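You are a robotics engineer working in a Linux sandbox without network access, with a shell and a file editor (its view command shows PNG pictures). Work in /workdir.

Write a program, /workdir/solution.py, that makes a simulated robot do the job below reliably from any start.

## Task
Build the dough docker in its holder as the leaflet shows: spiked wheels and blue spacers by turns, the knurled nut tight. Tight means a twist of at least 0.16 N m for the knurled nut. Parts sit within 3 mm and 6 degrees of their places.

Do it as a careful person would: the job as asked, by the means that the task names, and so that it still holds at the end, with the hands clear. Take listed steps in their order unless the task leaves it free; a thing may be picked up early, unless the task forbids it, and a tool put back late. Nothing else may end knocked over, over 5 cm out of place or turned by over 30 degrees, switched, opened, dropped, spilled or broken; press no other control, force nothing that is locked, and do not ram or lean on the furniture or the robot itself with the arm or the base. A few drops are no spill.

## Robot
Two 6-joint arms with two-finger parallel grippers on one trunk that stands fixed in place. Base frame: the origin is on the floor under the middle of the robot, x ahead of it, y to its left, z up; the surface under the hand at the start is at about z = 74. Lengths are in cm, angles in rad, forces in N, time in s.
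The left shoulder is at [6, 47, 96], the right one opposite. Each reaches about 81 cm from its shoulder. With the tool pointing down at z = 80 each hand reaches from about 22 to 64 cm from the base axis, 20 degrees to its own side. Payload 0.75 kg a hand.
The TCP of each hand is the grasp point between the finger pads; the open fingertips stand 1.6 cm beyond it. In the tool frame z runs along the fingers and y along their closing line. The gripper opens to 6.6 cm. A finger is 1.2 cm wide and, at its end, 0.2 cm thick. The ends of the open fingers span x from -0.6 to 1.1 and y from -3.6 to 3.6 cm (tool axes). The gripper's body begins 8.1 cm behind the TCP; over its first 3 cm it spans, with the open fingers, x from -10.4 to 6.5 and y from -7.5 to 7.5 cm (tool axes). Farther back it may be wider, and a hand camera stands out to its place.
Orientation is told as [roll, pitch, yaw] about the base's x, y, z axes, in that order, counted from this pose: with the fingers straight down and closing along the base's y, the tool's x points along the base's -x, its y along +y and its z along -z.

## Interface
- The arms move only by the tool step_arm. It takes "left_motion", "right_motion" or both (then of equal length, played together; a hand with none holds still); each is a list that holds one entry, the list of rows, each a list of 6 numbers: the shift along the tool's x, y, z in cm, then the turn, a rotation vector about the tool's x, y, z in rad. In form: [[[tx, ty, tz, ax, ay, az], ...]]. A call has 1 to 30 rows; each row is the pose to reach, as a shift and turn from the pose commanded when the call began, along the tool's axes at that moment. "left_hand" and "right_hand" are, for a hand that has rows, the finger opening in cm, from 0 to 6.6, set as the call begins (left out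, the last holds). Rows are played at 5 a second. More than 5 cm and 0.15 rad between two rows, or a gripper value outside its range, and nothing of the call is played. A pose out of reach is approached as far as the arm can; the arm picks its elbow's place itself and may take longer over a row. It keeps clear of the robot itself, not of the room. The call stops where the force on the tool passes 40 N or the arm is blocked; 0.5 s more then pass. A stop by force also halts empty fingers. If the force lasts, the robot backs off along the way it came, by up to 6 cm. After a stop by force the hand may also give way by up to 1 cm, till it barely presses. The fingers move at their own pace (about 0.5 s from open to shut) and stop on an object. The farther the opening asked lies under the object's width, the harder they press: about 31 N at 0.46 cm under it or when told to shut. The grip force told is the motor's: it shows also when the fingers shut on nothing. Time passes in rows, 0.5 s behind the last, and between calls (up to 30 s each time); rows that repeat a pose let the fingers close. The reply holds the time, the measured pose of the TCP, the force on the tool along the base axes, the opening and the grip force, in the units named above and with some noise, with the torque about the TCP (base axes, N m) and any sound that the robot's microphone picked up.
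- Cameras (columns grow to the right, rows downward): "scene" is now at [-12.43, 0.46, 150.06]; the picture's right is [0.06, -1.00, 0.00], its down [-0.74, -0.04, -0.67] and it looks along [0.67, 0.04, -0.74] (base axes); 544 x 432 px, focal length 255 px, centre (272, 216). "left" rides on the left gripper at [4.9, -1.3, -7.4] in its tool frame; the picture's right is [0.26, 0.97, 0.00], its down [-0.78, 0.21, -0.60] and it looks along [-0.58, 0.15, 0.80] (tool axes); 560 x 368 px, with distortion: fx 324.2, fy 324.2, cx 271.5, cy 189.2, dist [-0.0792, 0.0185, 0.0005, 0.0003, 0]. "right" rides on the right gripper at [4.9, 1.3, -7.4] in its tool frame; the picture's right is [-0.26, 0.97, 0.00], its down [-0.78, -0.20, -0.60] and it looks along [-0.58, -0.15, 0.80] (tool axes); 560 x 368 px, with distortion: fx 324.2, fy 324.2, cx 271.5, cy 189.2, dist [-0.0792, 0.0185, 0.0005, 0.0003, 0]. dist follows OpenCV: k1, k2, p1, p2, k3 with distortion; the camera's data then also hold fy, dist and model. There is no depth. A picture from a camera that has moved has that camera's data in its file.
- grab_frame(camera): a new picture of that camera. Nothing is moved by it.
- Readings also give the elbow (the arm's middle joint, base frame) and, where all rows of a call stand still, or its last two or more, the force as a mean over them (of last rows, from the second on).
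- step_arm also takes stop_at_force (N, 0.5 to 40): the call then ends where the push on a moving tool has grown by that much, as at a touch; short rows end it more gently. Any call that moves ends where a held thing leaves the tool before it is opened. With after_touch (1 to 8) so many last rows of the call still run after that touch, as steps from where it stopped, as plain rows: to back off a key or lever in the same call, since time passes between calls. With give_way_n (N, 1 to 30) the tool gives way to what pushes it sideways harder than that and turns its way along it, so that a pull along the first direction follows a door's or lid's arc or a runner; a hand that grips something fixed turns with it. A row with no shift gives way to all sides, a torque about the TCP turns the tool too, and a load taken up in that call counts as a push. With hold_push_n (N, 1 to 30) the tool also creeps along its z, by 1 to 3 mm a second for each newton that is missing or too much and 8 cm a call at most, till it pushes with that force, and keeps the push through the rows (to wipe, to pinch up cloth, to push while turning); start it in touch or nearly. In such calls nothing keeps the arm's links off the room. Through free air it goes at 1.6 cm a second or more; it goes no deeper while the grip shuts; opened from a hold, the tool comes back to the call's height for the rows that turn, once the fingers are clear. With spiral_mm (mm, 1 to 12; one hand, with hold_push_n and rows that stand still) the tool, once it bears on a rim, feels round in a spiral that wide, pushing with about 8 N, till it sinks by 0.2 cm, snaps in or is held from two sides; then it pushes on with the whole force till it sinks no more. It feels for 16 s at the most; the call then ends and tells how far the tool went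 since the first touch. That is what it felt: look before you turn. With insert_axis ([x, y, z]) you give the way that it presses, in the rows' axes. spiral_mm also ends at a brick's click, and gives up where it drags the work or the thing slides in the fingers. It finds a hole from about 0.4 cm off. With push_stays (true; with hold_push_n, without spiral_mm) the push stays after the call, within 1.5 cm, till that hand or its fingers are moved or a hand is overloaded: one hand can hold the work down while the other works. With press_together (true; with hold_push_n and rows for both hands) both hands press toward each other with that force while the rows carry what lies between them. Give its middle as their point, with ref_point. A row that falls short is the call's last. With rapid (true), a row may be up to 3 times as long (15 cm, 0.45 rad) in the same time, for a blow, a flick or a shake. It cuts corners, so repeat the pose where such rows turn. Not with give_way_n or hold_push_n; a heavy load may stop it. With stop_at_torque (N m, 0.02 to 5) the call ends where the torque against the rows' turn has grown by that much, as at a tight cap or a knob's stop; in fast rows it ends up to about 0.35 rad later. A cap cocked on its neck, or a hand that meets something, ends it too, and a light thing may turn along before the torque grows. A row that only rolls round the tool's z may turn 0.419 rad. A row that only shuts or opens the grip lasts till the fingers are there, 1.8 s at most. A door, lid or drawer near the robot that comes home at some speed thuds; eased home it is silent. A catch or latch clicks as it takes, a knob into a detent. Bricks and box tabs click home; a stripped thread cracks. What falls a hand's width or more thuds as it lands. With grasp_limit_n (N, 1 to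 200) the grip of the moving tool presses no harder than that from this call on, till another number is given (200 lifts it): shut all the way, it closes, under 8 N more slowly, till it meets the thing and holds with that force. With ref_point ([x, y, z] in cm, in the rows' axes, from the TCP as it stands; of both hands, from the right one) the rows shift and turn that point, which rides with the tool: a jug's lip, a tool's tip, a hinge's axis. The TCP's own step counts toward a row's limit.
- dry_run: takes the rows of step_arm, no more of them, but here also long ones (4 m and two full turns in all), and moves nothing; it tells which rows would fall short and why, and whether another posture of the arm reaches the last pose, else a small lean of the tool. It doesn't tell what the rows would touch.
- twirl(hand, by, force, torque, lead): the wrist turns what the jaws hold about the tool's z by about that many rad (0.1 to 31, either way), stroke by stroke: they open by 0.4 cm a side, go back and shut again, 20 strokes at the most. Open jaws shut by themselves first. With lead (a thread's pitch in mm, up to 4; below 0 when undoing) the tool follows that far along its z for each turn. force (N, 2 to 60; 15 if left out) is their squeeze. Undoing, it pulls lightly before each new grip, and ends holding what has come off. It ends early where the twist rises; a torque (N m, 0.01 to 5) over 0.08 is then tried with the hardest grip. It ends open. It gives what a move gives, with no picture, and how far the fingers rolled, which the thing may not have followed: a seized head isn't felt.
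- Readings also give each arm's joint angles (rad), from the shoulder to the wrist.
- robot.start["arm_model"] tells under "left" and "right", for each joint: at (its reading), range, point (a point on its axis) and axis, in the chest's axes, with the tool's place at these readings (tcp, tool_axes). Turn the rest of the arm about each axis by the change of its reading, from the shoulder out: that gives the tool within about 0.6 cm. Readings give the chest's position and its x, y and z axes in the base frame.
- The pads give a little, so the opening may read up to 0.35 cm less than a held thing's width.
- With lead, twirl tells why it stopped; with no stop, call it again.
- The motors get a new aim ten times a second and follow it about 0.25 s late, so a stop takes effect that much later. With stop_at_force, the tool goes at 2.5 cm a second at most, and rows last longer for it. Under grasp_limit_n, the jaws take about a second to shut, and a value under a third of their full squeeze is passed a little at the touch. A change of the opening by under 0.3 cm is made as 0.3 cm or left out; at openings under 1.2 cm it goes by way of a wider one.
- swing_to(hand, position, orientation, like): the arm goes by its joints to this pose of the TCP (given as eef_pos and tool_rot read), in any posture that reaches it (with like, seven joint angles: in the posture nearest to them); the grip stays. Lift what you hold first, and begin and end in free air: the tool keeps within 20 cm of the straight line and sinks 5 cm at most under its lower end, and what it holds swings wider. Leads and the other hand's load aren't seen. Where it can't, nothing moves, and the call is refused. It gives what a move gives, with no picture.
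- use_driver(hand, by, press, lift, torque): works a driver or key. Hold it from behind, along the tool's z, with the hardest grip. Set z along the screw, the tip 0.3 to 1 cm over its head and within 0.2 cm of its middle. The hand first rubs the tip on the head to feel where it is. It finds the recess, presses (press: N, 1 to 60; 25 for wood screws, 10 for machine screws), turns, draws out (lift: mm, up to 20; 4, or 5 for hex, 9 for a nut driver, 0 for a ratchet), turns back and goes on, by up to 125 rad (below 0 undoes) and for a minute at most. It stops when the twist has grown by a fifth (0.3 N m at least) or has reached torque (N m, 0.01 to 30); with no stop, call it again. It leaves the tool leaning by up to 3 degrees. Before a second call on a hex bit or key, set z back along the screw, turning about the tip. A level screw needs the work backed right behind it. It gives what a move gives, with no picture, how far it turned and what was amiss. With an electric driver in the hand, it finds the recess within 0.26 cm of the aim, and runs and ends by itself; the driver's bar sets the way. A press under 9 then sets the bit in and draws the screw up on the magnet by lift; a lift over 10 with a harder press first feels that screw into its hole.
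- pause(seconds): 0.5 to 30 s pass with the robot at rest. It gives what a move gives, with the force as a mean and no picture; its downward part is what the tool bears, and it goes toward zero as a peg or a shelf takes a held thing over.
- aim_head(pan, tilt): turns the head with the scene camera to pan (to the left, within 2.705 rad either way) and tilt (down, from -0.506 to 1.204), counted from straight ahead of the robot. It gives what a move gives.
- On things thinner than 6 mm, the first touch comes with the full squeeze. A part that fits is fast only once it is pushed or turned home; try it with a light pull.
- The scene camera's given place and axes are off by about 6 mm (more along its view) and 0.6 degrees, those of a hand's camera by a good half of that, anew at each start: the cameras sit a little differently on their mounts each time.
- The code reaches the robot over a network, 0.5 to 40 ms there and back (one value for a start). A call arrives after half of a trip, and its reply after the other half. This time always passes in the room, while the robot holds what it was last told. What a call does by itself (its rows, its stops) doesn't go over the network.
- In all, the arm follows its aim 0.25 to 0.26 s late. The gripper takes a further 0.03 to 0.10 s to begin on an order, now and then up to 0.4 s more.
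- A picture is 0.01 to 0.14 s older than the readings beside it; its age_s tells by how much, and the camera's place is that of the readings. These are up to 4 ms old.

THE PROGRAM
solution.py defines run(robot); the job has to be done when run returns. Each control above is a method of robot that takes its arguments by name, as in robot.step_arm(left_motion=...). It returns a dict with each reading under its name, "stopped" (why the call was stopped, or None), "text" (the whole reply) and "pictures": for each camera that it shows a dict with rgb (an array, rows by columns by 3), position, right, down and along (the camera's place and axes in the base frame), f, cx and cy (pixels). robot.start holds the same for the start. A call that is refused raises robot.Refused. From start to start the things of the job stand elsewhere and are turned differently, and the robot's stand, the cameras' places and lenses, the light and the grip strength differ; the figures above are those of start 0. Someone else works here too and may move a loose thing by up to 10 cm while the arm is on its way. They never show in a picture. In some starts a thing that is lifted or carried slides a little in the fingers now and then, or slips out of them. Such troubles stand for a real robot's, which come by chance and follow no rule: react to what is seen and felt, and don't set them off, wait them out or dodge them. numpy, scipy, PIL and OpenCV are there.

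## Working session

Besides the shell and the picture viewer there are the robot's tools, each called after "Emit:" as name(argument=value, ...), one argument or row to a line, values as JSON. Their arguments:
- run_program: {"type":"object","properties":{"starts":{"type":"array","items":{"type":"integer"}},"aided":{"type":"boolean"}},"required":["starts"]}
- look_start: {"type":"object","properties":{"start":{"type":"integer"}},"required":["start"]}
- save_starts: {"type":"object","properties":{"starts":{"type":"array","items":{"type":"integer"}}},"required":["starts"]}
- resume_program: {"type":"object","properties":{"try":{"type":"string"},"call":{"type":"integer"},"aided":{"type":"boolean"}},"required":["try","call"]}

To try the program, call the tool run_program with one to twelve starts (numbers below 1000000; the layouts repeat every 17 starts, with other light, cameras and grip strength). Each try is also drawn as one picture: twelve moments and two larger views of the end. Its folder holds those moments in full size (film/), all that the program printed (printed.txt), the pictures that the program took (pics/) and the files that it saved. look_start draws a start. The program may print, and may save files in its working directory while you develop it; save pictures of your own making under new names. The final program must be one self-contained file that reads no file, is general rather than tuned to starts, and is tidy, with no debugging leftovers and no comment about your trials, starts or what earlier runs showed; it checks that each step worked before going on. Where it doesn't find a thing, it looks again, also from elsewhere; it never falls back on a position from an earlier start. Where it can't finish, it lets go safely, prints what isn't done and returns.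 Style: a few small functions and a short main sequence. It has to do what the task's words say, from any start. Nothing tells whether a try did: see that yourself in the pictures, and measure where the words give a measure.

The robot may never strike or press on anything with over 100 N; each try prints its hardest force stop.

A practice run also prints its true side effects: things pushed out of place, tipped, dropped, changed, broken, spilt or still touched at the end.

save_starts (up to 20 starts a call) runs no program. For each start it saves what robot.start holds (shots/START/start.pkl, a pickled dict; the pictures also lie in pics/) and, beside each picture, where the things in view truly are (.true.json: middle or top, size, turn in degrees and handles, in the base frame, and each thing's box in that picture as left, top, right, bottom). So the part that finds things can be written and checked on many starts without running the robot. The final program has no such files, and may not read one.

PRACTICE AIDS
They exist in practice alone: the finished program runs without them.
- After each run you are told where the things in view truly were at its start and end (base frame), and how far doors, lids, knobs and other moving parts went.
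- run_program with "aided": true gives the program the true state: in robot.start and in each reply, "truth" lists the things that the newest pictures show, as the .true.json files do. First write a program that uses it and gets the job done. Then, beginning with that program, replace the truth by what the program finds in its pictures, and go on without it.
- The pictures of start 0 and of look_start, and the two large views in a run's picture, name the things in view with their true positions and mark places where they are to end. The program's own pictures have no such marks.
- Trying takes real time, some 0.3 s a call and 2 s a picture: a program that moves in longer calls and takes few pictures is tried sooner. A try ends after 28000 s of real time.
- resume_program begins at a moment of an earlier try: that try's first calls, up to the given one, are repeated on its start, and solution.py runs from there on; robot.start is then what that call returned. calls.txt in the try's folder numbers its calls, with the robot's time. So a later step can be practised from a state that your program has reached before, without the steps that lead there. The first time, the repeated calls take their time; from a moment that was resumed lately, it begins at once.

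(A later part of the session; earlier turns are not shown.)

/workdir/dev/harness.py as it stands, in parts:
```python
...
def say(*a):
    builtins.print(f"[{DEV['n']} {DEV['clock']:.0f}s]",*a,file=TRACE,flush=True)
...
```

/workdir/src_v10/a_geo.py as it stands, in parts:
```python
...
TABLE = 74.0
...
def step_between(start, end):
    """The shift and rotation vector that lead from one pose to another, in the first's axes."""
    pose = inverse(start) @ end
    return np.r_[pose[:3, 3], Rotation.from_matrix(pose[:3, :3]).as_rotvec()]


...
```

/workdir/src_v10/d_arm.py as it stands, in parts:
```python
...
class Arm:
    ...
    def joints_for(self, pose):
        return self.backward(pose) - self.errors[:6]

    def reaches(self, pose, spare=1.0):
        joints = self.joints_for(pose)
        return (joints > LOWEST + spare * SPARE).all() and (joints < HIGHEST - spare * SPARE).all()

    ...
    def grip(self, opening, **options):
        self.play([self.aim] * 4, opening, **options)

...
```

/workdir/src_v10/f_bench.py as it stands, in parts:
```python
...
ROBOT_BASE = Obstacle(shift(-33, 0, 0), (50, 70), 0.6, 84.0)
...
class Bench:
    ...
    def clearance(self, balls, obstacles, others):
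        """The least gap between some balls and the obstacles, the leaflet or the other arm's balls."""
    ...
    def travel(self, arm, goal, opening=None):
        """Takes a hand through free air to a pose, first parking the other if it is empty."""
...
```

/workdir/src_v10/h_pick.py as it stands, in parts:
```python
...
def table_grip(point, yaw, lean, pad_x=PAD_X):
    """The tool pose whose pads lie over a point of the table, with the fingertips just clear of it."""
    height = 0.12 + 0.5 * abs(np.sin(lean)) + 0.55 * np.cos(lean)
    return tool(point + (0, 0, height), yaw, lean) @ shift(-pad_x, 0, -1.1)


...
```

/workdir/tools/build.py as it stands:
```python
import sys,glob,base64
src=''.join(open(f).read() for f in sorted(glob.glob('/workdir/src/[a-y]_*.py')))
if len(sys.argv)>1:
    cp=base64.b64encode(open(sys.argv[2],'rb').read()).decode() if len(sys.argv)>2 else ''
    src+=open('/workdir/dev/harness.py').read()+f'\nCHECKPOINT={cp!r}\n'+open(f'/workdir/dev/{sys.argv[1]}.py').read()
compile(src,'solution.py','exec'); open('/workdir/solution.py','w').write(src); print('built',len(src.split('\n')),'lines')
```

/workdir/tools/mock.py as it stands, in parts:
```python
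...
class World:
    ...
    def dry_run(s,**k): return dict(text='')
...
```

```bash
cd /workdir; cat src/a_geo.py src/e_maps.py src/l_thread.py src/n_main.py; diff src_v9/h_pick.py src/h_pick.py
```

```text
"""Builds the dough docker in its holder: the frame, wheels and spacers by turns, the nut.

Lengths are in cm, angles in rad, and a pose is a 4 x 4 matrix in the base frame.
"""
from collections import Counter, namedtuple
from contextlib import suppress
from itertools import product

import cv2
import numpy as np
from scipy.spatial.transform import Rotation

TABLE = 74.0


class Unfinished(Exception):
    """A step could not be done."""


# ---------------------------------------------------------------- poses and shapes

def shift(x=0.0, y=0.0, z=0.0):
    pose = np.eye(4)
    pose[:3, 3] = x, y, z
    return pose


def turn(x=0.0, y=0.0, z=0.0):
    pose = np.eye(4)
    pose[:3, :3] = cv2.Rodrigues(np.array([x, y, z], float))[0]
    return pose


def moved(step):
    """The pose of a shift and a rotation vector, given as six numbers."""
    return shift(*step[:3]) @ turn(*step[3:6])


def step_between(start, end):
    """The shift and rotation vector that lead from one pose to another, in the first's axes."""
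    pose = inverse(start) @ end
    return np.r_[pose[:3, 3], Rotation.from_matrix(pose[:3, :3]).as_rotvec()]


def apply(pose, points):
    return np.asarray(points, float) @ pose[:3, :3].T + pose[:3, 3]


def lifted(pose, height):
    return shift(z=height) @ pose


def heading(pose):
    return np.arctan2(pose[1, 0], pose[0, 0])


def upright(point, yaw=0.0):
    return shift(*point) @ turn(z=yaw)


def on_table(x, y, yaw=0.0):
    return upright((x, y, TABLE), yaw)


def tool(point, yaw, lean=0.0):
    """A tool pose with a level closing line; the fingers lean toward the camera's side, yaw."""
    return upright(point, yaw) @ turn(y=-lean) @ turn(x=np.pi)


def line(start, end, pitch=1.5):
    """The poses on the straight way from start to end."""
    step = step_between(start, end)
    count = int(max(norm(step[:3]) / pitch, norm(step[3:]) / 0.1)) + 1
    return [start @ moved(step * k / count) for k in range(1, count + 1)]


def ring(radius, z, count=32):
    angles = np.arange(count) * 2 * np.pi / count
    return np.c_[radius * np.cos(angles), radius * np.sin(angles), np.full(count, z)]


def lathed(*profile, count=32):
    """The corners of a round body about z, from (radius, z) pairs."""
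    return np.vstack([ring(radius, z, count) for radius, z in profile])


def block(xs, ys, zs):
    return np.array([(x, y, z) for x in xs for y in ys for z in zs], float)


inverse, norm = np.linalg.inv, np.linalg.norm


# ---------------------------------------------------------------- the table from above

CELL, CORNER = 0.25, np.array([12.0, -62.0])
GRID = np.moveaxis(np.mgrid[:300, :496], 0, 2) * CELL + CORNER
AREA = (GRID[..., 0] > 16.5) & (GRID[..., 0] < 72) & (abs(GRID[..., 1]) < 52)  # where things are sought
ROBOT_STAND = [Solid(block(xs, (y, y + 10), (TABLE + 3, 83.5))) for xs in ((5, 15), (15, 17.5)) for y in range(-70, 70, 10)]


def cell(point):
    return tuple(np.clip(np.round((np.asarray(point)[..., :2] - CORNER) / CELL).astype(int),
                         0, np.array(GRID.shape[:2]) - 1).T)


def disc(radius):
    size = 2 * int(radius / CELL) + 1
    return cv2.getStructuringElement(cv2.MORPH_ELLIPSE, (size, size))


class Overhead:
    """A view laid out just over the table, as shares of the colours that things have.

    Where the holder's plate is known to be, its dark top counts as bare table.
    """

    def __init__(self, view, plate=False):
        view.hide(ROBOT_STAND, np.eye(4))
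        pixels = view.project(np.dstack([GRID, np.full(GRID.shape[:2], TABLE + 1)]))
        self.seen = sample(1 - view.hidden, pixels) > 0
        light, green, blue = cv2.split(sample(view.colour, pixels))
        smooth = cv2.blur(green, (9, 9)) - 0.3 * cv2.blur(abs(blue), (9, 9))
        self.colours = np.zeros((5, *light.shape), np.float32)
        self.table = self.light = np.zeros_like(self.seen)
        self.printed = cv2.morphologyEx(light, cv2.MORPH_GRADIENT, disc(2.5)) > 0.06
        if self.seen.sum() < 100:
            return
        table = self.seen & (smooth >= np.percentile(smooth[self.seen], 75))
        other = np.clip((np.median(green[table]) - green - 0.025) / 0.05, 0, 1)
        blue = blue - np.median(blue[table])
        around = cv2.medianBlur(np.clip(light * 40, 0, 255).astype(np.uint8), 41) / 40
        self.colours[BLUE] = np.clip((blue - 0.15) / 0.2, 0, 1)
        self.colours[WOOD] = np.clip((-blue - 0.3) / 0.2, 0, 1)
        grey = other * (1 - self.colours[BLUE]) * (1 - self.colours[WOOD])
        self.colours[DARK] = other * np.clip((np.percentile(light[table], 90) + 0.1 - light) / 0.2, 0, 1)
        self.colours[CREAM] = cream = grey * np.clip((light - around) / 0.15, 0, 1)
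        self.colours[STEEL] = np.where(plate, cream, grey * np.clip((light - around + 0.5) / 0.3, 0, 1))
        self.table = self.seen & (np.where(plate, cream, other) < 0.5) & (self.colours[BLUE] < 0.5)
        self.light = self.seen & ~self.table & (light > np.median(light[table]) - 0.1)

    def matches(self, kind, least):
        """The places where the kind's patches show, and not around them: (score, pose), best first."""
        reach = int(max(norm(patch[:, :2], axis=1).max() for patch in sum(kind.patches.values(), [])) / CELL) + 8
        coarse = 2 if reach > 30 else 1
        shrink = lambda image: cv2.blur(np.float32(image), (coarse, coarse))[::coarse, ::coarse]
        images = {colour: shrink(self.colours[colour] * self.seen) for colour in kind.patches}
        scores = np.zeros((len(kind.turns), *shrink(self.seen).shape), np.float32)
        for score, yaw in zip(scores, kind.turns):
            for colour, patches in kind.patches.items():
                shape = np.zeros((2 * reach + 1,) * 2, np.uint8)
                for patch in patches:
                    corners = apply(turn(z=yaw), patch)[:, 1::-1] / CELL + reach
                    cv2.fillConvexPoly(shape, cv2.convexHull(np.int32(corners * 16)), 1, shift=4)
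                around = cv2.dilate(shape, disc(1.3)) - cv2.dilate(shape, disc(0.3))
                kernel = shrink(shape) / shrink(shape).sum() - shrink(around) / shrink(around).sum()
                score += cv2.filter2D(images[colour], -1, kernel, borderType=cv2.BORDER_CONSTANT) / len(images)
        best = scores.max(0)
        peaks = np.argwhere((best > least) & (best == cv2.dilate(best, disc(max(kind.radius, 1.5)))))
        found = [(best[i, j], on_table(*GRID[i * coarse, j * coarse], kind.turns[scores[:, i, j].argmax()]))
                 for i, j in peaks]
        return sorted(found, key=lambda match: -match[0])

    def share(self, pose, inner, outer):
        """How much of a band round a place is seen to be bare table."""
        distance = norm(GRID - pose[:2, 3], axis=2)
        return self.table[(distance >= inner) & (distance < outer)].mean()


# ---------------------------------------------------------------- wheels and spacers

def over_axle(bench, arm, held):
    """The best way to hold a part level at the axle: two poses beside the tip, then on it and down the axle."""
    tip = bench.seat[:3, 3]
    poses = [upright(tip, yaw) @ inverse(held) for yaw in YAWS]
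    return bench.choose([Option(0, arm, beside(arm, pose, tip) + [pose, lifted(pose, -5)]) for pose in poses], [bench.holder])


def fetch(bench, kind):
    """Has a hand hold a part of this kind such that it can put it on the axle; gives that arm."""
    def grips(thing):
        return part_grips(thing, ways if thing.kind is kind else [])

    for arm in bench.arms:
        if arm.held:
            return arm
    ways = [(onward.cost + 2 * abs(lean - 0.4), arm, lean) for arm in bench.arms for lean in LEANS
            if (onward := over_axle(bench, arm, inverse(table_grip(np.zeros(3), 0, lean))))]
    if not ways:
        raise Unfinished("no arm reaches the axle")
    for _ in range(5):
        if arm := pick(bench, bench.lying(kind), grips):
            return arm
        move_part(bench, bench.lying(kind), min(ways, key=lambda way: way[0])[1])
    raise Unfinished(f"no {kind.name} has come to lie upright and in reach")


def aim_at_tip(bench, arm):
    """Sights the tip and the held part; gives the pose that sets the part on the tip."""
    option = over_axle(bench, arm, arm.held.pose)
    if option is None:
        raise Unfinished(f"no way to hold the {arm.held.kind.name} over the axle")
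    tip, view = sight_tip(bench, arm, option.poses, bench.seat[:3, 3])
    fit = view.seek(arm.held.kind.solids, arm.pose @ arm.held.pose, [0.3] * 3 + [0.03, 0.03, 0.1], 0.4, (16, 10, 6, 3, 2))
    if fit.support < 0.55:
        raise Unfinished(f"the {arm.held.kind.name} is not to be seen in the hand")
    arm.held.pose = inverse(arm.pose) @ fit.pose
    return upright(tip, heading(option.poses[2] @ arm.held.pose)) @ inverse(arm.held.pose)


def slip_on(bench, arm):
    """Lowers the held part over the tip, trying a little aside if it does not sink; gives the pose at the tip."""
    for aside in np.r_[np.zeros((2, 3)), ring(0.13, 0, 3), -ring(0.13, 0, 3)]:
        goal = shift(*aside) @ aim_at_tip(bench, arm)
        for height in (1.7, 1.0):
            arm.slide(lifted(goal, height), pitch=2.5)
        arm.settle(lifted(goal, 0.4))
        if arm.sink(lifted(goal, -0.7)) < 0.5 and arm.sink(lifted(goal, -1.2)) < 0.95:
            return goal
        arm.slide(lifted(goal, 3))
    raise Unfinished(f"the {arm.held.kind.name} did not go over the tip")


def guide_down(bench, arm, depth):
    """Guides the held part some way down the axle, righting the frame if that leans, and lets it drop."""
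    goal, kind = slip_on(bench, arm), arm.held.kind
    back = bench.way_upright((goal @ arm.held.pose)[:3, 3], 0.75)
    way = back * (norm(back) > 0.4) - (0, 0, depth)
    for share in (0.55, 1):
        if arm.sink(shift(*share * way) @ goal) > 0.85:
            arm.slide(lifted(goal, 3))
            raise Unfinished(f"the {kind.name} did not slide down the axle")
    arm.let_go(wide(2 * kind.radius))
    arm.slide(lifted(goal, 4))


def tops_stack(bench, kind):
    """Whether the next part is seen on the stack: a spacer by its blue, a wheel by its spikes and by hiding that blue."""
    foot = bench.seat @ shift(z=bench.stack_top)
    blue = apply(lifted(foot, SPACER.height * (kind is SPACER)), [ring(radius, 0) for radius in (0.7, 1.0, 1.3, 1.6)])
    for slant in (0.3, 0.6, 0):
        if view := bench.look_at(foot[:3, 3], 15 - bench.stack_top, slant):
            if np.mean(sample(view.colour, view.project(blue))[..., 2] > np.median(view.colour[..., 2]) + 0.2) > 0.05:
                return kind is SPACER
            if kind is WHEEL and any(view.seek(WHEEL.solids, foot @ turn(z=yaw), [0.5, 0.5, 0.15, 0.02, 0.02, 0.1], 0.8)
                                     .support > 0.45 for yaw in WHEEL.turns[::2]):
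                return True
    return False


def thread_part(bench):
    """Puts the next part on the axle, unless one has fallen onto it, and sees that it lies on top."""
    kind = ORDER[len(bench.built)]
    if not (bench.missing()[kind.name] and tops_stack(bench, kind)):
        guide_down(bench, fetch(bench, kind), min(5, -bench.stack_top - 0.5))
        if not tops_stack(bench, kind) and search(bench):
            raise Unfinished(f"the {kind.name} is not on the axle")
    bench.built.append(kind)


# ---------------------------------------------------------------- the job

def recover(bench, setbacks):
    """Looks over the bench again; after every second setback a held part is laid down, to be gripped anew."""
    bench.shunned += [arm.joints for arm in bench.arms if arm.miss(arm.rest) > 5]
    if bench.holder:
        bench.note(locate_holder(bench))
        calibrate(bench, bench.free_arms(bench.holder.pose[:3, 3])[0], 1)
        for arm in bench.arms:
            if arm.held and arm.opening > 1.5 * AXLE_WIDTH and setbacks % 2 == 0:
                put_down(bench, arm, arm)
        search(bench)


def attempt(bench, step):
    for setbacks in range(7):
        try:
            if setbacks:
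                recover(bench, setbacks)
            step(bench)
            bench.shunned = []
            return
        except (Unfinished, bench.robot.Refused) as trouble:
            print("Setback:", trouble)
    raise Unfinished


def clear_hands(bench):
    for arm in bench.arms:
        with suppress(Unfinished, bench.robot.Refused):
            if arm.held:
                put_down(bench, arm, arm)
        with suppress(Unfinished, bench.robot.Refused):
            bench.park(arm)


STEPS = [("find the things", survey), ("set the frame in the holder", set_frame),
         *[(f"put on {kind.name} {number // 2 + 1}", thread_part) for number, kind in enumerate(STACK)],
         ("put on the nut and tighten it", fit_nut)]


def run(robot):
    bench = Bench(robot)
    for number, (_, step) in enumerate(STEPS):
        try:
            attempt(bench, step)
        except Unfinished:
            print("Not done:", "; ".join(name for name, _ in STEPS[number:]))
            break
    else:
        print("The dough docker is built and its nut is tight.")
    clear_hands(bench)
103c103
<     if option is None:
---
>     if option is None or not option.arm.is_allowed(option.poses[1]):
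109a110,111
>     if (under := thing.kind.radius + 0.6 - gap(ROBOT_BASE, thing.pose[:3, 3])) > 0:
>         arm.slide(shift(under, 0, 0.2) @ arm.pose)
143,144c145,147
<     """Ways to set shut fingers on a round part and draw it along, best to where it has most room."""
<     point, options = thing.pose[:3, 3], []
---
>     """Ways to set shut fingers on a round part's middle or leading edge and draw it to where it has more room."""
>     kind, point, options = thing.kind, thing.pose[:3, 3], []
>     edge = (min(kind.radius, 1.7) - 0.25) * (kind.height < 2 * kind.radius)
149,152c152,155
<         if room.min() > min(room[0], thing.kind.radius) - 0.2:
<             options += [Option(abs(lean) - min(room[-1], 10), arm, [grip @ HOVER, grip, shift(*way) @ grip], 0)
<                         for lean in FAR_LEANS for yaw in YAWS for arm in bench.free_arms(point)
<                         for grip in [table_grip(point + (0, 0, thing.kind.height), yaw, lean)]]
---
>         if room.min() > min(room[0], kind.radius) - 0.2:
>             options += [Option(abs(lean) + ahead - min(room[-1], 10), arm, [grip @ HOVER, grip, shift(*way) @ grip], 0)
>                         for lean in FAR_LEANS for yaw in YAWS for arm in bench.free_arms(point) for ahead in (0, edge)
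>                         for grip in [table_grip(point + ahead * way / norm(way) + (0, 0, kind.height), yaw, lean)]]
163c166
<     arm.land(start, 0.6)
---
>     arm.land(start, 0.9)
```

```bash
cd /workdir; ls runs/058_start1005 | head -30; wc runs/058_start1005/trace.txt; cut -c1-220 runs/058_start1005/trace.txt | head -150; cat dev/harness.py
```

```text
calls.txt
film
film.png
log.pkl
pics
printed.txt
solution.py
trace.txt
  144  2037 11690 runs/058_start1005/trace.txt
[30 67s]   measure left lean -0.6 wheel 0 {14: 0.85, 2: 0} [49.23 15.74 74.15] moved 0.2 true ([48.3, 15.5, 74.7], -60.0, 0)
[31 67s]   is_allowed True
[37 74s]   land [0.21 0.   0.02] [1.4, -1.2, 0.0] [(1.31, 1.4), (0.21, 1.7), (0.04, 0.6), (-0.01, 5.2)]
[38 76s]   shut_on 5.6 5.33 25.6
[44 89s]   land [-0.01  0.    0.17] [-0.1, -0.6, -1.4] [(5.02, -1.9), (0.27, 0.8), (0.04, 1.1), (-0.11, 8.9)]
[51 100s]   settle True [ 0.02 -0.   -0.04]
[53 101s] SHOVED wheel ([18.2, 31.0, 74.7], 104.0, 0)
[55 103s] KNOWN [19.02 31.06]
[57 105s]   measure left lean -0.59 wheel 0 {14: 0.93, 2: 0.3} [19.13 31.08 74.1 ] moved 0.0 true ([18.2, 31.0, 74.7], 104.0, 0)
[58 105s]   is_allowed False
[60 108s]   measure left lean -0.6 wheel 0 {14: 0.94, 2: 0.28} [19.14 31.08 74.08] moved 0.0 true ([18.2, 31.0, 74.7], 104.0, 0)
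[62 111s]   !! step_arm None ["left hand out of reach, approached as far as the arm can: row 3 (row 3: the arm would meet the robot's body; short by 0.6 cm and 0.0 rad)"]
[63 112s]   !! step_arm None ["left hand out of reach, approached as far as the arm can: row 1 (row 1: the arm would meet the robot's body; short by 0.6 cm and 0.017 rad)"]
[64 113s]   !! step_arm None ["left hand out of reach, approached as far as the arm can: row 1 (row 1: the arm would meet the robot's body; short by 0.5 cm and 0.0 rad)"]
[64 113s]   land [0.27 0.05 0.75] [0.6, 0.2, 1.2] [(0.63, 0.9), (0.01, 1.1), (0.01, 1.3)]
[65 115s]     sink -0.29 [-0.53  0.07 -0.29] [-2.4, 0.7, 1.3] 
[68 118s]   search True {'wheel': 5, 'spacer': 4, 'nut': 1, 'frame': 1}
[68 118s] KNOWN [19.07 31.06]
[70 120s]   measure left lean -0.59 wheel 0 {14: 0.9, 2: 0.21} [19.16 31.09 74.12] moved 0.0 true ([18.2, 31.0, 74.7], 104.0, 0)
[71 120s]   is_allowed False
[73 123s]   measure left lean -0.61 wheel 0 {14: 0.93, 2: 0.28} [19.14 31.08 74.09] moved 0.0 true ([18.2, 31.0, 74.7], 104.0, 0)
[75 127s]   !! step_arm None ["left hand out of reach, approached as far as the arm can: row 3 (row 3: the arm would meet the robot's body; short by 0.4 cm and 0.0 rad)"]
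[76 128s]   !! step_arm None ["left hand out of reach, approached as far as the arm can: row 1 (row 1: the arm would meet the robot's body; short by 0.7 cm and 0.017 rad)"]
[77 128s]   !! step_arm None ["left hand out of reach, approached as far as the arm can: row 1 (row 1: the arm would meet the robot's body; short by 0.5 cm and 0.0 rad)"]
[77 128s]   land [ 0.3  -0.04  0.67] [0.9, 0.6, 1.7] [(0.76, 1.8), (0.01, 1.5), (0.0, 1.5)]
[78 131s]     sink -0.27 [-0.65  0.03 -0.27] [-1.1, 1.5, 0.8] 
[81 134s]   search True {'wheel': 5, 'spacer': 4, 'nut': 1, 'frame': 1}
[81 134s] KNOWN [19.08 31.05]
[83 136s]   measure left lean -0.59 wheel 0 {14: 0.87, 2: 0.34} [19.12 31.07 74.11] moved 0.0 true ([18.2, 31.0, 74.7], 104.0, 0)
[84 136s]   is_allowed False
[86 139s]   measure left lean -0.61 wheel 0 {14: 0.94, 2: 0.24} [19.14 31.06 74.09] moved 0.0 true ([18.2, 31.0, 74.7], 104.0, 0)
[88 143s]   !! step_arm None ["left hand out of reach, approached as far as the arm can: row 3 (row 3: the arm would meet the robot's body; short by 0.3 cm and 0.0 rad)"]
[89 143s]   !! step_arm None ["left hand out of reach, approached as far as the arm can: row 1 (row 1: the arm would meet the robot's body; short by 0.8 cm and 0.017 rad)"]
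[90 144s]   !! step_arm None ["left hand out of reach, approached as far as the arm can: row 1 (row 1: the arm would meet the robot's body; short by 0.5 cm and 0.0 rad)"]
[90 144s]   land [0.32 0.08 0.45] [0.4, 0.0, 1.3] [(0.99, 2.0), (0.01, 0.3), (0.0, 0.7)]
[91 146s]     sink -0.38 [-0.59  0.06 -0.38] [-0.9, 0.5, 1.3] 
[94 150s]   search True {'wheel': 5, 'spacer': 4, 'nut': 1, 'frame': 1}
[94 150s] KNOWN [19.05 31.04]
[96 152s]   measure left lean -0.59 wheel 0 {14: 0.96, 2: 0.25} [19.11 31.09 74.09] moved 0.0 true ([18.2, 31.0, 74.7], 104.0, 0)
[97 152s]   is_allowed False
[99 155s]   measure left lean -0.61 wheel 0 {14: 0.91, 2: 0.48} [19.14 31.09 74.07] moved 0.0 true ([18.2, 31.0, 74.7], 104.0, 0)
[101 158s]   !! step_arm None ["left hand out of reach, approached as far as the arm can: row 3 (row 3: the arm would meet the robot's body; short by 0.5 cm and 0.0 rad)"]
[102 159s]   !! step_arm None ["left hand out of reach, approached as far as the arm can: row 1 (row 1: the arm would meet the robot's body; short by 0.9 cm and 0.017 rad)"]
[103 160s]   !! step_arm None ["left hand out of reach, approached as far as the arm can: row 1 (row 1: the arm would meet the robot's body; short by 0.5 cm and 0.0 rad)"]
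[103 160s]   land [0.3  0.06 0.58] [2.0, 0.3, 1.5] [(0.95, 1.5), (0.01, 1.1), (0.0, 2.0)]
[104 162s]     sink -0.28 [-0.58  0.02 -0.28] [-2.5, 1.2, 1.6] 
[107 165s]   search True {'wheel': 5, 'spacer': 4, 'nut': 1, 'frame': 1}
[109 167s] RESULT wheel ([18.2, 31.0, 74.7], 104.0, 0)
[112 176s]   measure right lean -0.58 spacer 0 {2: 0.99, 14: 0.61} [27.23 10.41 74.19] moved 0.0 true ([26.4, 10.2, 74.5], -72.0, 0)
[113 176s]   is_allowed True
[119 183s]   land [0.04 0.03 0.03] [0.5, 2.2, -1.0] [(1.28, 1.2), (0.19, 1.6), (0.02, 2.4), (0.01, 5.3)]
[120 185s]   shut_on 2.0 1.89 25.9
[127 195s]   land [ 0.06  0.02 -0.09] [2.2, 1.6, -0.5] [(0.53, 1.2), (0.1, 0.7), (0.0, 3.5), (-0.01, 9.4)]
[134 205s]   settle True [-0.02 -0.01  0.04]
[136 206s] SHOVED spacer ([18.2, -15.7, 74.5], 14.0, 0)
[138 208s] KNOWN [ 18.85 -15.62]
[140 210s]   measure right lean -0.58 spacer 0 {2: 0.91} [ 18.66 -15.58  73.86] moved 0.0 true ([18.2, -15.7, 74.5], 14.0, 0)
[141 210s]   is_allowed False
[143 213s]   measure right lean -0.6 spacer 0 {2: 0.92} [ 18.59 -15.61  73.84] moved 0.0 true ([18.2, -15.7, 74.5], 14.0, 0)
[148 220s]   land [0.03 0.01 0.04] [1.9, 2.1, 2.4] [(1.25, 1.5), (0.22, 0.3), (0.01, 3.4), (-0.02, 10.0)]
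[149 222s]     sink -0.11 [-0.21 -0.12 -0.11] [-2.6, -2.3, 1.3] 
[152 226s]   search True {'wheel': 5, 'spacer': 4, 'frame': 1, 'nut': 1}
[152 226s] KNOWN [ 19.3  -15.58]
[154 229s]   measure right lean -0.59 spacer 0 {2: 0.97, 14: 0} [ 19.18 -15.74  73.87] moved 0.0 true ([18.7, -15.8, 74.5], 15.0, 0)
[155 229s]   is_allowed False
[157 231s]   measure right lean -0.61 spacer 0 {2: 0.95} [ 19.13 -15.74  73.82] moved 0.0 true ([18.7, -15.8, 74.5], 15.0, 0)
[162 238s]   land [ 0.1  -0.05  0.02] [0.3, 0.1, -0.1] [(1.71, -2.3), (0.48, 1.7), (0.12, 2.5), (-0.02, 7.0)]
[163 241s]     sink 0.16 [-0.11 -0.14  0.16] [-1.9, -2.6, 1.4] 
[166 244s]   search True {'wheel': 5, 'spacer': 4, 'frame': 1, 'nut': 1}
[166 244s] KNOWN [ 19.28 -15.67]
[168 247s]   measure right lean -0.6 spacer 0 {2: 0.96, 14: 0.21} [ 19.11 -15.79  73.84] moved 0.0 true ([18.6, -15.9, 74.5], 15.0, 0)
[169 247s]   is_allowed False
[171 250s]   measure right lean -0.3 spacer 0 {2: 0.99} [ 19.11 -15.71  73.89] moved 0.0 true ([18.6, -15.9, 74.5], 15.0, 0)
[176 257s]   land [-0.02 -0.09 -0.01] [1.3, 0.6, 1.6] [(1.75, 0.7), (0.3, 1.0), (0.0, 1.8), (-0.01, 10.1)]
[177 259s]     sink -0.19 [-0.25 -0.29 -0.19] [-1.7, -1.5, 1.1] 
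[180 263s]   search True {'wheel': 5, 'spacer': 4, 'frame': 1, 'nut': 1}
[180 263s] KNOWN [ 19.34 -15.59]
[182 266s]   measure right lean -0.6 spacer 0 {2: 0.96, 14: 0.21} [ 19.16 -15.67  73.86] moved 0.0 true ([18.7, -15.8, 74.5], 15.0, 0)
[183 266s]   is_allowed True
[189 272s]   land [-0.02 -0.1   0.09] [1.5, 2.2, 1.0] [(1.21, 1.0), (0.28, 0.6), (0.0, 3.8), (0.0, 9.4)]
[190 274s]   shut_on 2.0 1.78 26.3
[192 276s]   !! step_arm None ["right hand out of reach, approached as far as the arm can: row 1 (row 1: the arm would meet the robot's body; short by 0.5 cm and 0.0 rad)"]
[199 285s]   land [-0.1   0.17 -0.14] [2.2, 1.2, -2.7] [(0.32, 1.6), (0.1, 0.7), (-0.08, 4.9), (-0.08, 9.0)]
[201 288s]   put_down [ 30.13 -16.79]
[203 290s] RESULT spacer ([29.4, -16.8, 74.5], -10.0, 0)
[206 297s]   measure left lean -0.59 wheel 0 {14: 0.86, 2: 0, 8: 0} [54.16 35.52 74.12] moved 0.3 true ([53.1, 35.1, 74.7], -101.0, 0)
[207 297s]   is_allowed True
[214 305s]   land [-0.1   0.05 -0.04] [-0.7, 0.1, -1.4] [(0.27, 1.3), (0.05, 0.8), (-0.03, 6.5), (-0.04, 10.5)]
[215 307s]   shut_on 5.6 5.37 25.6
[219 314s]   land [-0.05  0.1   0.6 ] [0.5, 0.0, -0.4] [(-0.4, -0.4), (4.33, -2.1), (4.53, -1.4), (-0.01, 6.7)]
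[226 325s]   settle True [-0.04 -0.09 -0.  ]
[228 326s] SHOVED wheel ([17.7, 28.3, 75.0], -152.0, 15)
[230 328s] MISSING
[232 330s] KNOWN [19.09 31.04]
[234 332s] FAILED the wheel is not where it was
[234 332s] MISSING
[236 338s] KNOWN [18.75 28.25]
[238 340s] FAILED the wheel is not where it was
[238 340s] MISSING
[240 346s] KNOWN [18.5  28.25]
[242 349s]   measure left lean -0.3 wheel 0 {14: 0.92, 2: 0.33} [18.44 28.48 74.34] moved 0.0 true ([17.7, 28.3, 75.0], -152.0, 15)
[248 359s]   land [-0.02  0.02 -0.45] [0.8, 0.4, 1.3] [(0.67, 0.1), (0.39, 0.8), (0.15, 1.1), (0.01, 10.1)]
[249 361s]     sink -0.16 [-0.23  0.12 -0.16] [-2.6, 0.7, 0.4] 
[252 364s]   search False {'spacer': 4, 'frame': 1, 'nut': 1, 'wheel': 4}
[252 364s] MISSING
[254 366s] KNOWN [18.75 28.25]
[256 369s]   measure left lean -0.3 wheel 0 {14: 0.93, 2: 0.2} [18.58 28.54 74.29] moved 0.0 true ([17.9, 28.4, 74.9], -155.0, 14)
[262 379s]   land [-0.04  0.06 -0.37] [0.8, 2.4, 1.3] [(0.72, 1.4), (0.36, 1.2), (0.09, 1.5), (-0.02, 10.7)]
[263 382s]     sink -0.03 [-0.39  0.07 -0.03] [-2.0, 1.1, 1.3] 
[266 384s]   search False {'spacer': 4, 'frame': 1, 'nut': 1, 'wheel': 4}
[268 387s] RESULT wheel ([17.9, 28.4, 74.9], -156.0, 14)
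[271 396s]   measure right lean -0.57 spacer 0 {2: 1.0, 14: 0.79} [24.31  4.76 74.18] moved 0.0 true ([23.5, 4.6, 74.5], -17.0, 0)
[272 396s]   is_allowed True
[279 404s]   land [ 0.12  0.1  -0.02] [1.7, 2.7, -0.3] [(0.21, 1.4), (0.0, 2.7), (-0.01, 7.7), (-0.01, 10.0)]
[280 405s]   shut_on 2.0 1.89 25.8
[287 415s]   land [-0.02  0.06 -0.12] [0.3, 0.7, -1.5] [(0.76, 2.3), (0.51, 0.8), (0.1, 1.4), (-0.01, 2.6)]
[294 425s]   settle True [-0.03  0.01 -0.  ]
[296 427s] SHOVED spacer ([19.2, -23.4, 74.5], 54.0, 0)
[298 428s] KNOWN [ 19.91 -23.22]
[300 430s]   measure right lean -0.29 spacer 0 {2: 0.97} [ 19.72 -23.19  73.91] moved 0.2 true ([19.2, -23.4, 74.5], 54.0, 0)
[301 430s]   is_allowed False
[303 434s]   measure right lean -0.31 spacer 0 {2: 0.99} [ 19.69 -23.2   73.88] moved 0.2 true ([19.2, -23.4, 74.5], 54.0, 0)
[309 441s]   land [-0.05 -0.16 -0.31] [-0.2, -2.8, 4.3] [(0.52, 1.3), (0.18, 1.5), (0.0, 6.0), (-0.01, 13.4)]
[310 444s]     sink 0.26 [-0.6   0.44  0.26] [-6.2, -0.1, 15.3] 
[313 447s]   search True {'frame': 1, 'spacer': 4, 'wheel': 5, 'nut': 1}
[313 447s] KNOWN [ 24.57 -25.76]
[315 449s] RESULT spacer ([23.9, -26.0, 74.5], 41.0, 0)
[318 458s]   measure left lean -0.6 spacer 0 {2: 1.0, 14: 0.2} [25.61 -0.47 74.27] moved 0.0 true ([24.6, -0.4, 74.5], 15.0, 0)
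[319 458s]   is_allowed True
[325 465s]   land [0.02 0.08 0.09] [0.7, -0.7, -2.0] [(1.22, 1.2), (0.26, 1.3), (-0.01, 1.0), (-0.03, 5.8)]
[326 466s]   shut_on 2.0 1.89 26.1
[332 475s]   land [ 0.07 -0.15  0.23] [2.4, -2.1, -0.1] [(4.8, 1.0), (0.03, 1.5), (0.01, 6.1), (0.0, 10.5)]
[341 487s]   settle True [ 0.04 -0.01 -0.05]
[343 488s] SHOVED spacer ([19.1, 10.7, 74.5], -36.0, 0)
[345 490s] KNOWN [19.81 10.72]
[347 492s]   measure left lean -0.29 spacer 0 {2: 0.95} [19.8  10.75 74.03] moved 0.0 true ([19.1, 10.7, 74.5], -36.0, 0)
[348 492s]   is_allowed False
[350 495s]   measure left lean -0.32 spacer 0 {2: 0.98} [19.84 10.68 74.08] moved 0.1 true ([19.1, 10.7, 74.5], -36.0, 0)
[356 503s]   land [-0.13  0.05 -0.06] [-0.9, 1.2, 0.9] [(0.33, 1.3), (-0.02, 4.5), (-0.02, 6.9), (-0.01, 13.5)]
[357 505s]     sink 0.22 [-0.57 -0.06  0.22] [-4.2, 4.4, 9.3] 
[360 508s]   search True {'frame': 1, 'spacer': 4, 'wheel': 5, 'nut': 1}
[360 508s] KNOWN [24.52  7.8 ]
[362 510s] RESULT spacer ([23.6, 7.7, 74.5], -36.0, 0)
[363 516s] end; real 462 cpu 74

# ================================================================ development harness
import pickle, io, base64, time, traceback, zlib, sys
np.set_printoptions(precision=2,suppress=True,linewidth=170)
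LOG=[]; DEV=dict(n=0,truth=[],clock=0,bench=None)
class Proxy:
    def __init__(s,robot): s.robot=robot; s.start=robot.start; s.Refused=robot.Refused; DEV['truth']=robot.start.get('truth',[])
    def __getattr__(s,name):
        f=getattr(s.robot,name)
        def call(**k):
            r=f(**k); DEV['n']+=1; DEV['clock']=r.get('clock',DEV['clock']); DEV['reply']=r; DEV['truth']=r.get('truth',DEV['truth'])
            for p in r.get('pictures',{}).values(): p['n']=DEV['n']; p['cam']=k.get('camera')
            LOG.append(('call',DEV['n'],name,k,{a:b for a,b in r.items() if a!='pictures'}))
            if r.get('stopped') or 'out of reach' in r['text'] or 'sound' in r['text'].lower(): say('  !!',name,r.get('stopped'),[l[:160] for l in r['text'].split('\n') if 'reach' in l or 'sound' in l.lower()])
            return r
        return call
import builtins
TRACE=open('trace.txt','w')
def say(*a):
    builtins.print(f"[{DEV['n']} {DEV['clock']:.0f}s]",*a,file=TRACE,flush=True)
def true(name,near=None):
    T=[t for t in DEV['truth'] if name in t['name']]
    if near is not None: T.sort(key=lambda t:norm(np.array(t['centre'][:2])-np.array(near)[:2]))
    return T
def brief(t): return t['name'].split()[-1],t['centre'],t['yaw'],t['tilt']
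_fit=View.fit
def fit_logged(s,solids,guess,spread,*a,**k):
    f=_fit(s,solids,guess,spread,*a,**k)
    LOG.append(('fit',s.picture.get('n'),s.picture.get('cam'),s.pose.copy(),zlib.compress(s.hidden.tobytes()),[tuple(x) for x in solids],guess,f.pose,f.support,next(n for n in (sys._getframe(k).f_code.co_name for k in (1,2,3,4,5,6,7)) if n not in ('seek','<listcomp>','<genexpr>','best_of','fit_logged'))))
    return f
View.fit=fit_logged
_look=Arm.look
def look_logged(s):
    v=_look(s); LOG.append(('look',v.picture['n'],s.side,s.joints.copy(),s.opening,v.pose.copy(),s.pose,{k:x for k,x in v.picture.items() if k!='rgb'},DEV['truth'])); return v
Arm.look=look_logged
def _shared(): return dict(HOLDER=HOLDER,WHEEL=WHEEL,SPACER=SPACER,NUT=NUT,F0=LYING_FRAMES[0],F1=LYING_FRAMES[1],FRAME=FRAME,S1=RESTS['spacer'][1],N1=RESTS['nut'][1],N2=RESTS['nut'][2])
def freeze(o):
    if isinstance(o,Proxy): return ('@','robot')
    for k,v in _shared().items():
        if o is v: return ('@',k)
    if isinstance(o,tuple) and hasattr(o,'_fields'): return ('@nt',type(o).__name__,[freeze(x) for x in o])
    if isinstance(o,Arm): return ('@',o.side)
    if isinstance(o,Thing): return ('@nt','Thing',[freeze(o.kind),o.pose])
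    if isinstance(o,list): return [freeze(x) for x in o]
    return o
def thaw(o,env):
    if isinstance(o,tuple) and len(o) and isinstance(o[0],str) and o[0]=='@': return env[o[1]]
    if isinstance(o,tuple) and len(o) and isinstance(o[0],str) and o[0]=='@nt': return globals()[o[1]](*[thaw(x,env) for x in o[2]])
    if isinstance(o,list): return [thaw(x,env) for x in o]
    return o
def mark(b,label,**extra):
    fz=lambda d:{k:freeze(v) for k,v in d.items() if k!='reply'}
    open(f"cp_{DEV['n']}.bin",'wb').write(zlib.compress(pickle.dumps((DEV['n'],fz(b.__dict__),fz(b.left.__dict__),fz(b.right.__dict__),fz(extra)))))
    say('== mark',label)
def restore(robot,blob):
    n,B,L,R,extra=pickle.loads(zlib.decompress(blob)); DEV['n']=n
    b=Bench.__new__(Bench); env=dict(_shared(),robot=robot,left=Arm.__new__(Arm),right=Arm.__new__(Arm))
    for o,d in ((b,B),(env['left'],L),(env['right'],R)): o.__dict__.update({k:thaw(v,env) for k,v in d.items()})
    b.left.errors=b.state[:12]; b.right.errors=b.state[12:24]
    if robot is not None and 'left_eef_pos' in robot.start:
        for a in b.arms: a.read(robot.start)
    DEV.update({k:thaw(v,env) for k,v in extra.items()})
    return b
import functools
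def trace(name,after=None,before=None,cls=None):
    f=getattr(cls,name) if cls else globals()[name]
    @functools.wraps(f)
    def g(*a,**k):
        if before: say(name,*before(*a,**k))
        r=f(*a,**k)
        if after:
            try: say(' ',name,*after(r,*a,**k))
            except Exception as e: say(' ',name,'trace error',repr(e))
        return r
    setattr(cls,name,g) if cls else globals().__setitem__(name,g)
def tr(name,near=None):
    T=true(name,near)
    if near is not None and len(near)>2: T.sort(key=lambda t:norm(np.array(t['centre'])-near))
    return brief(T[0])[1:] if T else None
def force(arm): return DEV['reply'].get(arm.side+'_contact_force')
def hp(b): return b.holder.pose[:2,3],round(np.degrees(heading(b.holder.pose)),1),'true',tr('holder')
def sup(k=1):
    best={}
    for e in LOG[::-1]:
        if e[0]=='look': break
        if e[0]=='fit': best[len(e[5])]=max(best.get(len(e[5]),0),round(float(e[8]),2))
    return best
def lean(p): return round(float(np.arccos(-p[2,2])*np.sign(p[2,0])),2)
def traces():
    trace('calibrate',lambda r,b,a,n:(a.side,*hp(b)))
    trace('locate_holder',lambda r,b:hp(b))
    trace('learn_from_holder',lambda r,b,a,v:(r,sup()),cls=Bench)
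    trace('search',lambda r,b:(r,dict(Counter(t.kind.name for t in b.things))))
    trace('measure',lambda r,b,a,t:(a.side,'lean',lean(a.pose),r.kind.name,[k is r.kind for k in RESTS[r.kind.name]].index(True),sup(),r.pose[:3,3],'moved',round(norm(r.pose[:2,3]-t.pose[:2,3]),1),'true',tr(r.kind.name,r.pose[:2,3])))
    trace('shut_on',lambda r,a,w,**k:(w,a.opening,DEV['reply'][a.side+'_gripper_force']))
    trace('follow',lambda r,a,*x,**k:(r,a.pose[:3,3],force(a)),cls=Arm) if 0 else 0
    trace('land',lambda r,a,g,*f:((a.pose-g)[:3,3],force(a),[(round(e[4][a.side+'_eef_pos'][2]-DEV['reply'][a.side+'_eef_pos'][2],2),e[4][a.side+'_contact_force'][2]) for e in LOG[-5:-1] if e[0]=='call' and e[2]=='step_arm']),cls=Arm)
    trace('put_down',lambda r,b,*a:(b.things[-1].pose[:2,3],))
    trace('plan_pull',lambda r,b,t:(r[0],[(x.kind.name,x.pose[:2,3]) for x in r[2]]))
    trace('pull',lambda r,b,w:hp(b),lambda b,w:(w,*hp(b)))
    trace('hand_over',lambda r,b,g:(lean(b.other(g).pose),apply(b.other(g).pose@b.other(g).held.pose,(9.1,0,-8)),tr('frame')))
    trace('find_tip',lambda r,v,g,h:(r[0],'off',r[0]-g,'score',round(float(r[1]),2)))
    trace('sight_frame',lambda r,b,w:(sup(),step_between(r[1]@shift(z=FOOT),w.pose@r[0]@shift(z=FOOT))*(1,1,1,57.3,57.3,57.3),'in hand',step_between(w.held.pose@PINCH,r[0]@PINCH)*(1,1,1,57.3,57.3,57.3),'seat',r[1][:3,3],tr('frame')))
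    trace('is_seated',lambda r,b,a:(r,force(a)))
    trace('way_upright',lambda r,b,t,*w:(round(b.seat[:3,1]@(t-b.seat[:3,3]),2),round(norm(r),2)),cls=Bench)
    trace('settle',lambda r,a,g,*x:(r,(a.pose-g)[:3,3]),cls=Arm)
    trace('aim_at_tip',lambda r,b,a:(a.side,lean(a.pose),sup(),a.held.pose[:3,3],tr(a.held.kind.name,(a.pose@a.held.pose)[:3,3]),tr('frame')))
    trace('tops_stack',lambda r,b,k:(r,tr(k.name,apply(b.seat,(0,0,b.stack_top+.6))),tr('frame')))
    trace('sight_nut',lambda r,b,a,g,h:(sup(),r,tr('nut'),tr('frame')))
    trace('twist_home',lambda r,a,run:(r,run,[e[4][a.side+'_torque'][2] for e in LOG[-26:] if e[0]=='call' and len(e[3].get(a.side+'_motion',[[]])[0])==2]))
    _roll=Arm.roll
    def roll(a,x,*o,**k):
        r=_roll(a,x,*o,**k)
        if k: say('  stroke',r,round(a.twist,2),round(a.joints[5],2),a.pose[:3,3],force(a),a.opening)
        return r
    Arm.roll=roll
    def marked(name):
        f=globals()[name]
        def g(b,*a): r=f(b,*a); mark(b,name,step=1); return r
        globals()[name]=g
    marked('bring_holder'); marked('hand_over')
    _seat=seat_nut
    def seat(b): _seat(b); mark(b,'seat_nut',step=len(STEPS)-1)
    globals()['seat_nut']=seat
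    _sink=Arm.sink
    def sink(a,g):
        r=_sink(a,g)
        if sys._getframe(1).f_code.co_name!='land': say('    sink',round(r,2),(a.pose-g)[:3,3],force(a),tr('frame') if a.held and a.held.kind is FRAME else '')
        return r
    Arm.sink=sink
    _pr=print
    def pr(*a,**k):
        if a and a[0]=='Setback:':
            e=a[1]; say('SETBACK',e,'@','>'.join(f.name for f in traceback.extract_tb(e.__traceback__) if f.name!='g')); DEV['setbacks']=DEV.get('setbacks',0)+1
            if DEV['setbacks']>=DEV.get('limit',12): raise KeyError('too many setbacks')
        else: _pr(*a,**k)
    globals()['print']=pr
def steps(b,first=None,last=99):
    for k,(name,step) in list(enumerate(STEPS))[DEV.get('step',0) if first is None else first:last+1]:
        attempt(b,step); mark(b,name,step=k+1)
    clear_hands(b)
def run(robot):
    traces(); robot=Proxy(robot); t=time.time()
    try:
        b=restore(robot,base64.b64decode(CHECKPOINT)) if CHECKPOINT else Bench(robot)
        DEV['bench']=b; experiment(b)
    except Exception as e: traceback.print_exc(file=TRACE); builtins.print('ERROR',repr(e))
    say('end; real',round(time.time()-t),'cpu',round(time.process_time())); builtins.print('setbacks',DEV.get('setbacks',0))
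    pickle.dump(LOG,open('log.pkl','wb'))
```

```bash
cd /workdir; ls dev; cat > dev/guard.py <<'EOF'
def experiment(b):
    a=b.left
    for yaw,lean_ in [(0,-0.3),(0,-0.6),(0,-0.9),(0.5,-0.6),(-0.5,-0.6),(np.pi,0.45),(np.pi,0.65),(0.8,-0.75)]:
        for op in (0,3.8,6.6):
            g=table_grip(np.array([25,25,TABLE+3.0]),yaw,lean_)
            if not a.reaches(g): say('no reach',yaw,lean_); break
            b.travel(a,g,op); a.grip(op)
            for h in (0,1.2):
                lo,hi=14.0,24.0
                for _ in range(7):
                    x=(lo+hi)/2
                    aim=table_grip(np.array([x,25,TABLE+h]),yaw,lean_)
                    r=b.robot.dry_run(left_motion=[[step_between(a.aim,aim).tolist()]])
                    if "robot's body" in r['text']: lo=x
                    else: hi=x
                aim=table_grip(np.array([hi,25,TABLE+h]),yaw,lean_)
                balls=a.balls(a.joints_for(aim),op)
                c=b.clearance(balls,[ROBOT_BASE],b.right.balls(b.right.joints))
                say('yaw',round(yaw,2),'lean',lean_,'op',op,'h',h,'limit',round(hi,2),'clear',round(c,2))
    say('errors',a.errors,a.sag)
EOF
python3 tools/build.py guard runs/054_start1005/cp_28.bin
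```

```text
all.py
d1.py
drag.py
drops.py
e1.py
e10.py
e11.py
e2.py
e3.py
e4.py
e5.py
e6.py
e7.py
e8.py
e9.py
edge.py
f1.py
f2.py
f3.py
f4.py
harness.py
stress.py
built 1953 lines
```

Emit:
resume_program(
  try="054_start1005",
  call=28,
  aided=true,
)

```text
start 1005: the program ran to its end; ended at 127 s after 336 calls; force stops 0; side effects: none; picture: runs/059_start1005/film.png
truly, at the start (base frame, cm): docker holder middle [38.0, 1.0, 79.4], turned -90.0 degrees; docker frame middle [38.9, -25.7, 75.3], turned -72.0 degrees; spiked wheel middle [22.1, 18.2, 74.7], turned -170.0 degrees; wheel spacer middle [28.5, 18.0, 74.5], turned -95.0 degrees; spiked wheel middle [22.9, 39.4, 74.7], turned 151.0 degrees; wheel spacer middle [26.4, 10.2, 74.5], turned -72.0 degrees; spiked wheel middle [35.4, 20.7, 74.7], turned 63.0 degrees; wheel spacer middle [24.6, -0.4, 74.5], turned 15.0 degrees; spiked wheel middle [53.1, 35.1, 74.7], turned -101.0 degrees; wheel spacer middle [23.5, 4.6, 74.5], turned -17.0 degrees; spiked wheel middle [48.3, 15.5, 74.7], turned -60.0 degrees; leaflet middle [66.0, 4.4, 87.3], turned -98.0 degrees
truly, at the end (base frame, cm): docker holder middle [38.0, 1.0, 79.4], turned -90.0 degrees; docker frame middle [38.9, -25.7, 75.3], turned -72.0 degrees; spiked wheel middle [22.1, 18.2, 74.7], turned -170.0 degrees; wheel spacer middle [28.5, 18.0, 74.5], turned -95.0 degrees; spiked wheel middle [22.9, 39.4, 74.7], turned 151.0 degrees; wheel spacer middle [26.4, 10.2, 74.5], turned -72.0 degrees; spiked wheel middle [35.4, 20.7, 74.7], turned 63.0 degrees; wheel spacer middle [24.6, -0.4, 74.5], turned 15.0 degrees; spiked wheel middle [53.1, 35.1, 74.7], turned -101.0 degrees; wheel spacer middle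 [23.5, 4.6, 74.5], turned -17.0 degrees; spiked wheel middle [48.3, 15.5, 74.7], turned -60.0 degrees
setbacks 0
```

```bash
cd /workdir; cat runs/059_start1005/trace.txt
```

```text
[37 70s] yaw 0 lean -0.3 op 0 h 0 limit 18.14 clear -0.48
[44 70s] yaw 0 lean -0.3 op 0 h 1.2 limit 18.14 clear -0.48
[53 73s] yaw 0 lean -0.3 op 3.8 h 0 limit 18.14 clear -0.48
[60 73s] yaw 0 lean -0.3 op 3.8 h 1.2 limit 18.14 clear -0.48
[69 75s] yaw 0 lean -0.3 op 6.6 h 0 limit 18.14 clear -0.48
[76 75s] yaw 0 lean -0.3 op 6.6 h 1.2 limit 18.14 clear -0.48
[85 78s] yaw 0 lean -0.6 op 0 h 0 limit 17.28 clear -0.93
[92 78s] yaw 0 lean -0.6 op 0 h 1.2 limit 17.52 clear -0.69
[101 80s] yaw 0 lean -0.6 op 3.8 h 0 limit 17.28 clear -0.93
[108 80s] yaw 0 lean -0.6 op 3.8 h 1.2 limit 17.52 clear -0.69
[117 82s] yaw 0 lean -0.6 op 6.6 h 0 limit 17.28 clear -0.93
[124 82s] yaw 0 lean -0.6 op 6.6 h 1.2 limit 17.52 clear -0.69
[133 85s] yaw 0 lean -0.9 op 0 h 0 limit 16.73 clear -1.49
[140 85s] yaw 0 lean -0.9 op 0 h 1.2 limit 17.52 clear -0.71
[149 87s] yaw 0 lean -0.9 op 3.8 h 0 limit 16.73 clear -1.49
[156 87s] yaw 0 lean -0.9 op 3.8 h 1.2 limit 17.52 clear -0.71
[165 90s] yaw 0 lean -0.9 op 6.6 h 0 limit 16.81 clear -1.42
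[172 90s] yaw 0 lean -0.9 op 6.6 h 1.2 limit 17.52 clear -0.71
[181 93s] yaw 0.5 lean -0.6 op 0 h 0 limit 18.14 clear -0.17
[188 93s] yaw 0.5 lean -0.6 op 0 h 1.2 limit 17.75 clear -0.56
[197 95s] yaw 0.5 lean -0.6 op 3.8 h 0 limit 18.61 clear -0.61
[204 95s] yaw 0.5 lean -0.6 op 3.8 h 1.2 limit 18.61 clear -0.61
[213 98s] yaw 0.5 lean -0.6 op 6.6 h 0 limit 19.31 clear -0.58
[220 98s] yaw 0.5 lean -0.6 op 6.6 h 1.2 limit 19.31 clear -0.58
[220 98s] no reach -0.5 -0.6
[229 104s] yaw 3.14 lean 0.45 op 0 h 0 limit 17.36 clear -0.83
[236 104s] yaw 3.14 lean 0.45 op 0 h 1.2 limit 17.52 clear -0.68
[245 106s] yaw 3.14 lean 0.45 op 3.8 h 0 limit 17.36 clear -0.83
[252 106s] yaw 3.14 lean 0.45 op 3.8 h 1.2 limit 17.52 clear -0.68
[261 108s] yaw 3.14 lean 0.45 op 6.6 h 0 limit 17.36 clear -0.83
[268 108s] yaw 3.14 lean 0.45 op 6.6 h 1.2 limit 17.52 clear -0.68
[277 111s] yaw 3.14 lean 0.65 op 0 h 0 limit 16.89 clear -1.32
[284 111s] yaw 3.14 lean 0.65 op 0 h 1.2 limit 17.44 clear -0.77
[293 113s] yaw 3.14 lean 0.65 op 3.8 h 0 limit 16.89 clear -1.32
[300 113s] yaw 3.14 lean 0.65 op 3.8 h 1.2 limit 17.59 clear -0.62
[309 116s] yaw 3.14 lean 0.65 op 6.6 h 0 limit 16.97 clear -1.24
[316 116s] yaw 3.14 lean 0.65 op 6.6 h 1.2 limit 17.44 clear -0.77
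[325 121s] yaw 0.8 lean -0.75 op 0 h 0 limit 19.55 clear 0.34
[332 121s] yaw 0.8 lean -0.75 op 0 h 1.2 limit 19.08 clear -0.13
[341 124s] yaw 0.8 lean -0.75 op 3.8 h 0 limit 19.62 clear -0.35
[348 124s] yaw 0.8 lean -0.75 op 3.8 h 1.2 limit 19.31 clear -0.66
[357 126s] yaw 0.8 lean -0.75 op 6.6 h 0 limit 20.25 clear -0.73
[364 126s] yaw 0.8 lean -0.75 op 6.6 h 1.2 limit 20.25 clear -0.73
[364 126s] errors [-0.01  0.01 -0.02  0.06 -0.02  0.02  0.05 -0.29  0.66  0.    0.   -0.  ] [-0.   -0.   -0.01  0.    0.    0.  ]
[364 126s] end; real 89 cpu 1
```

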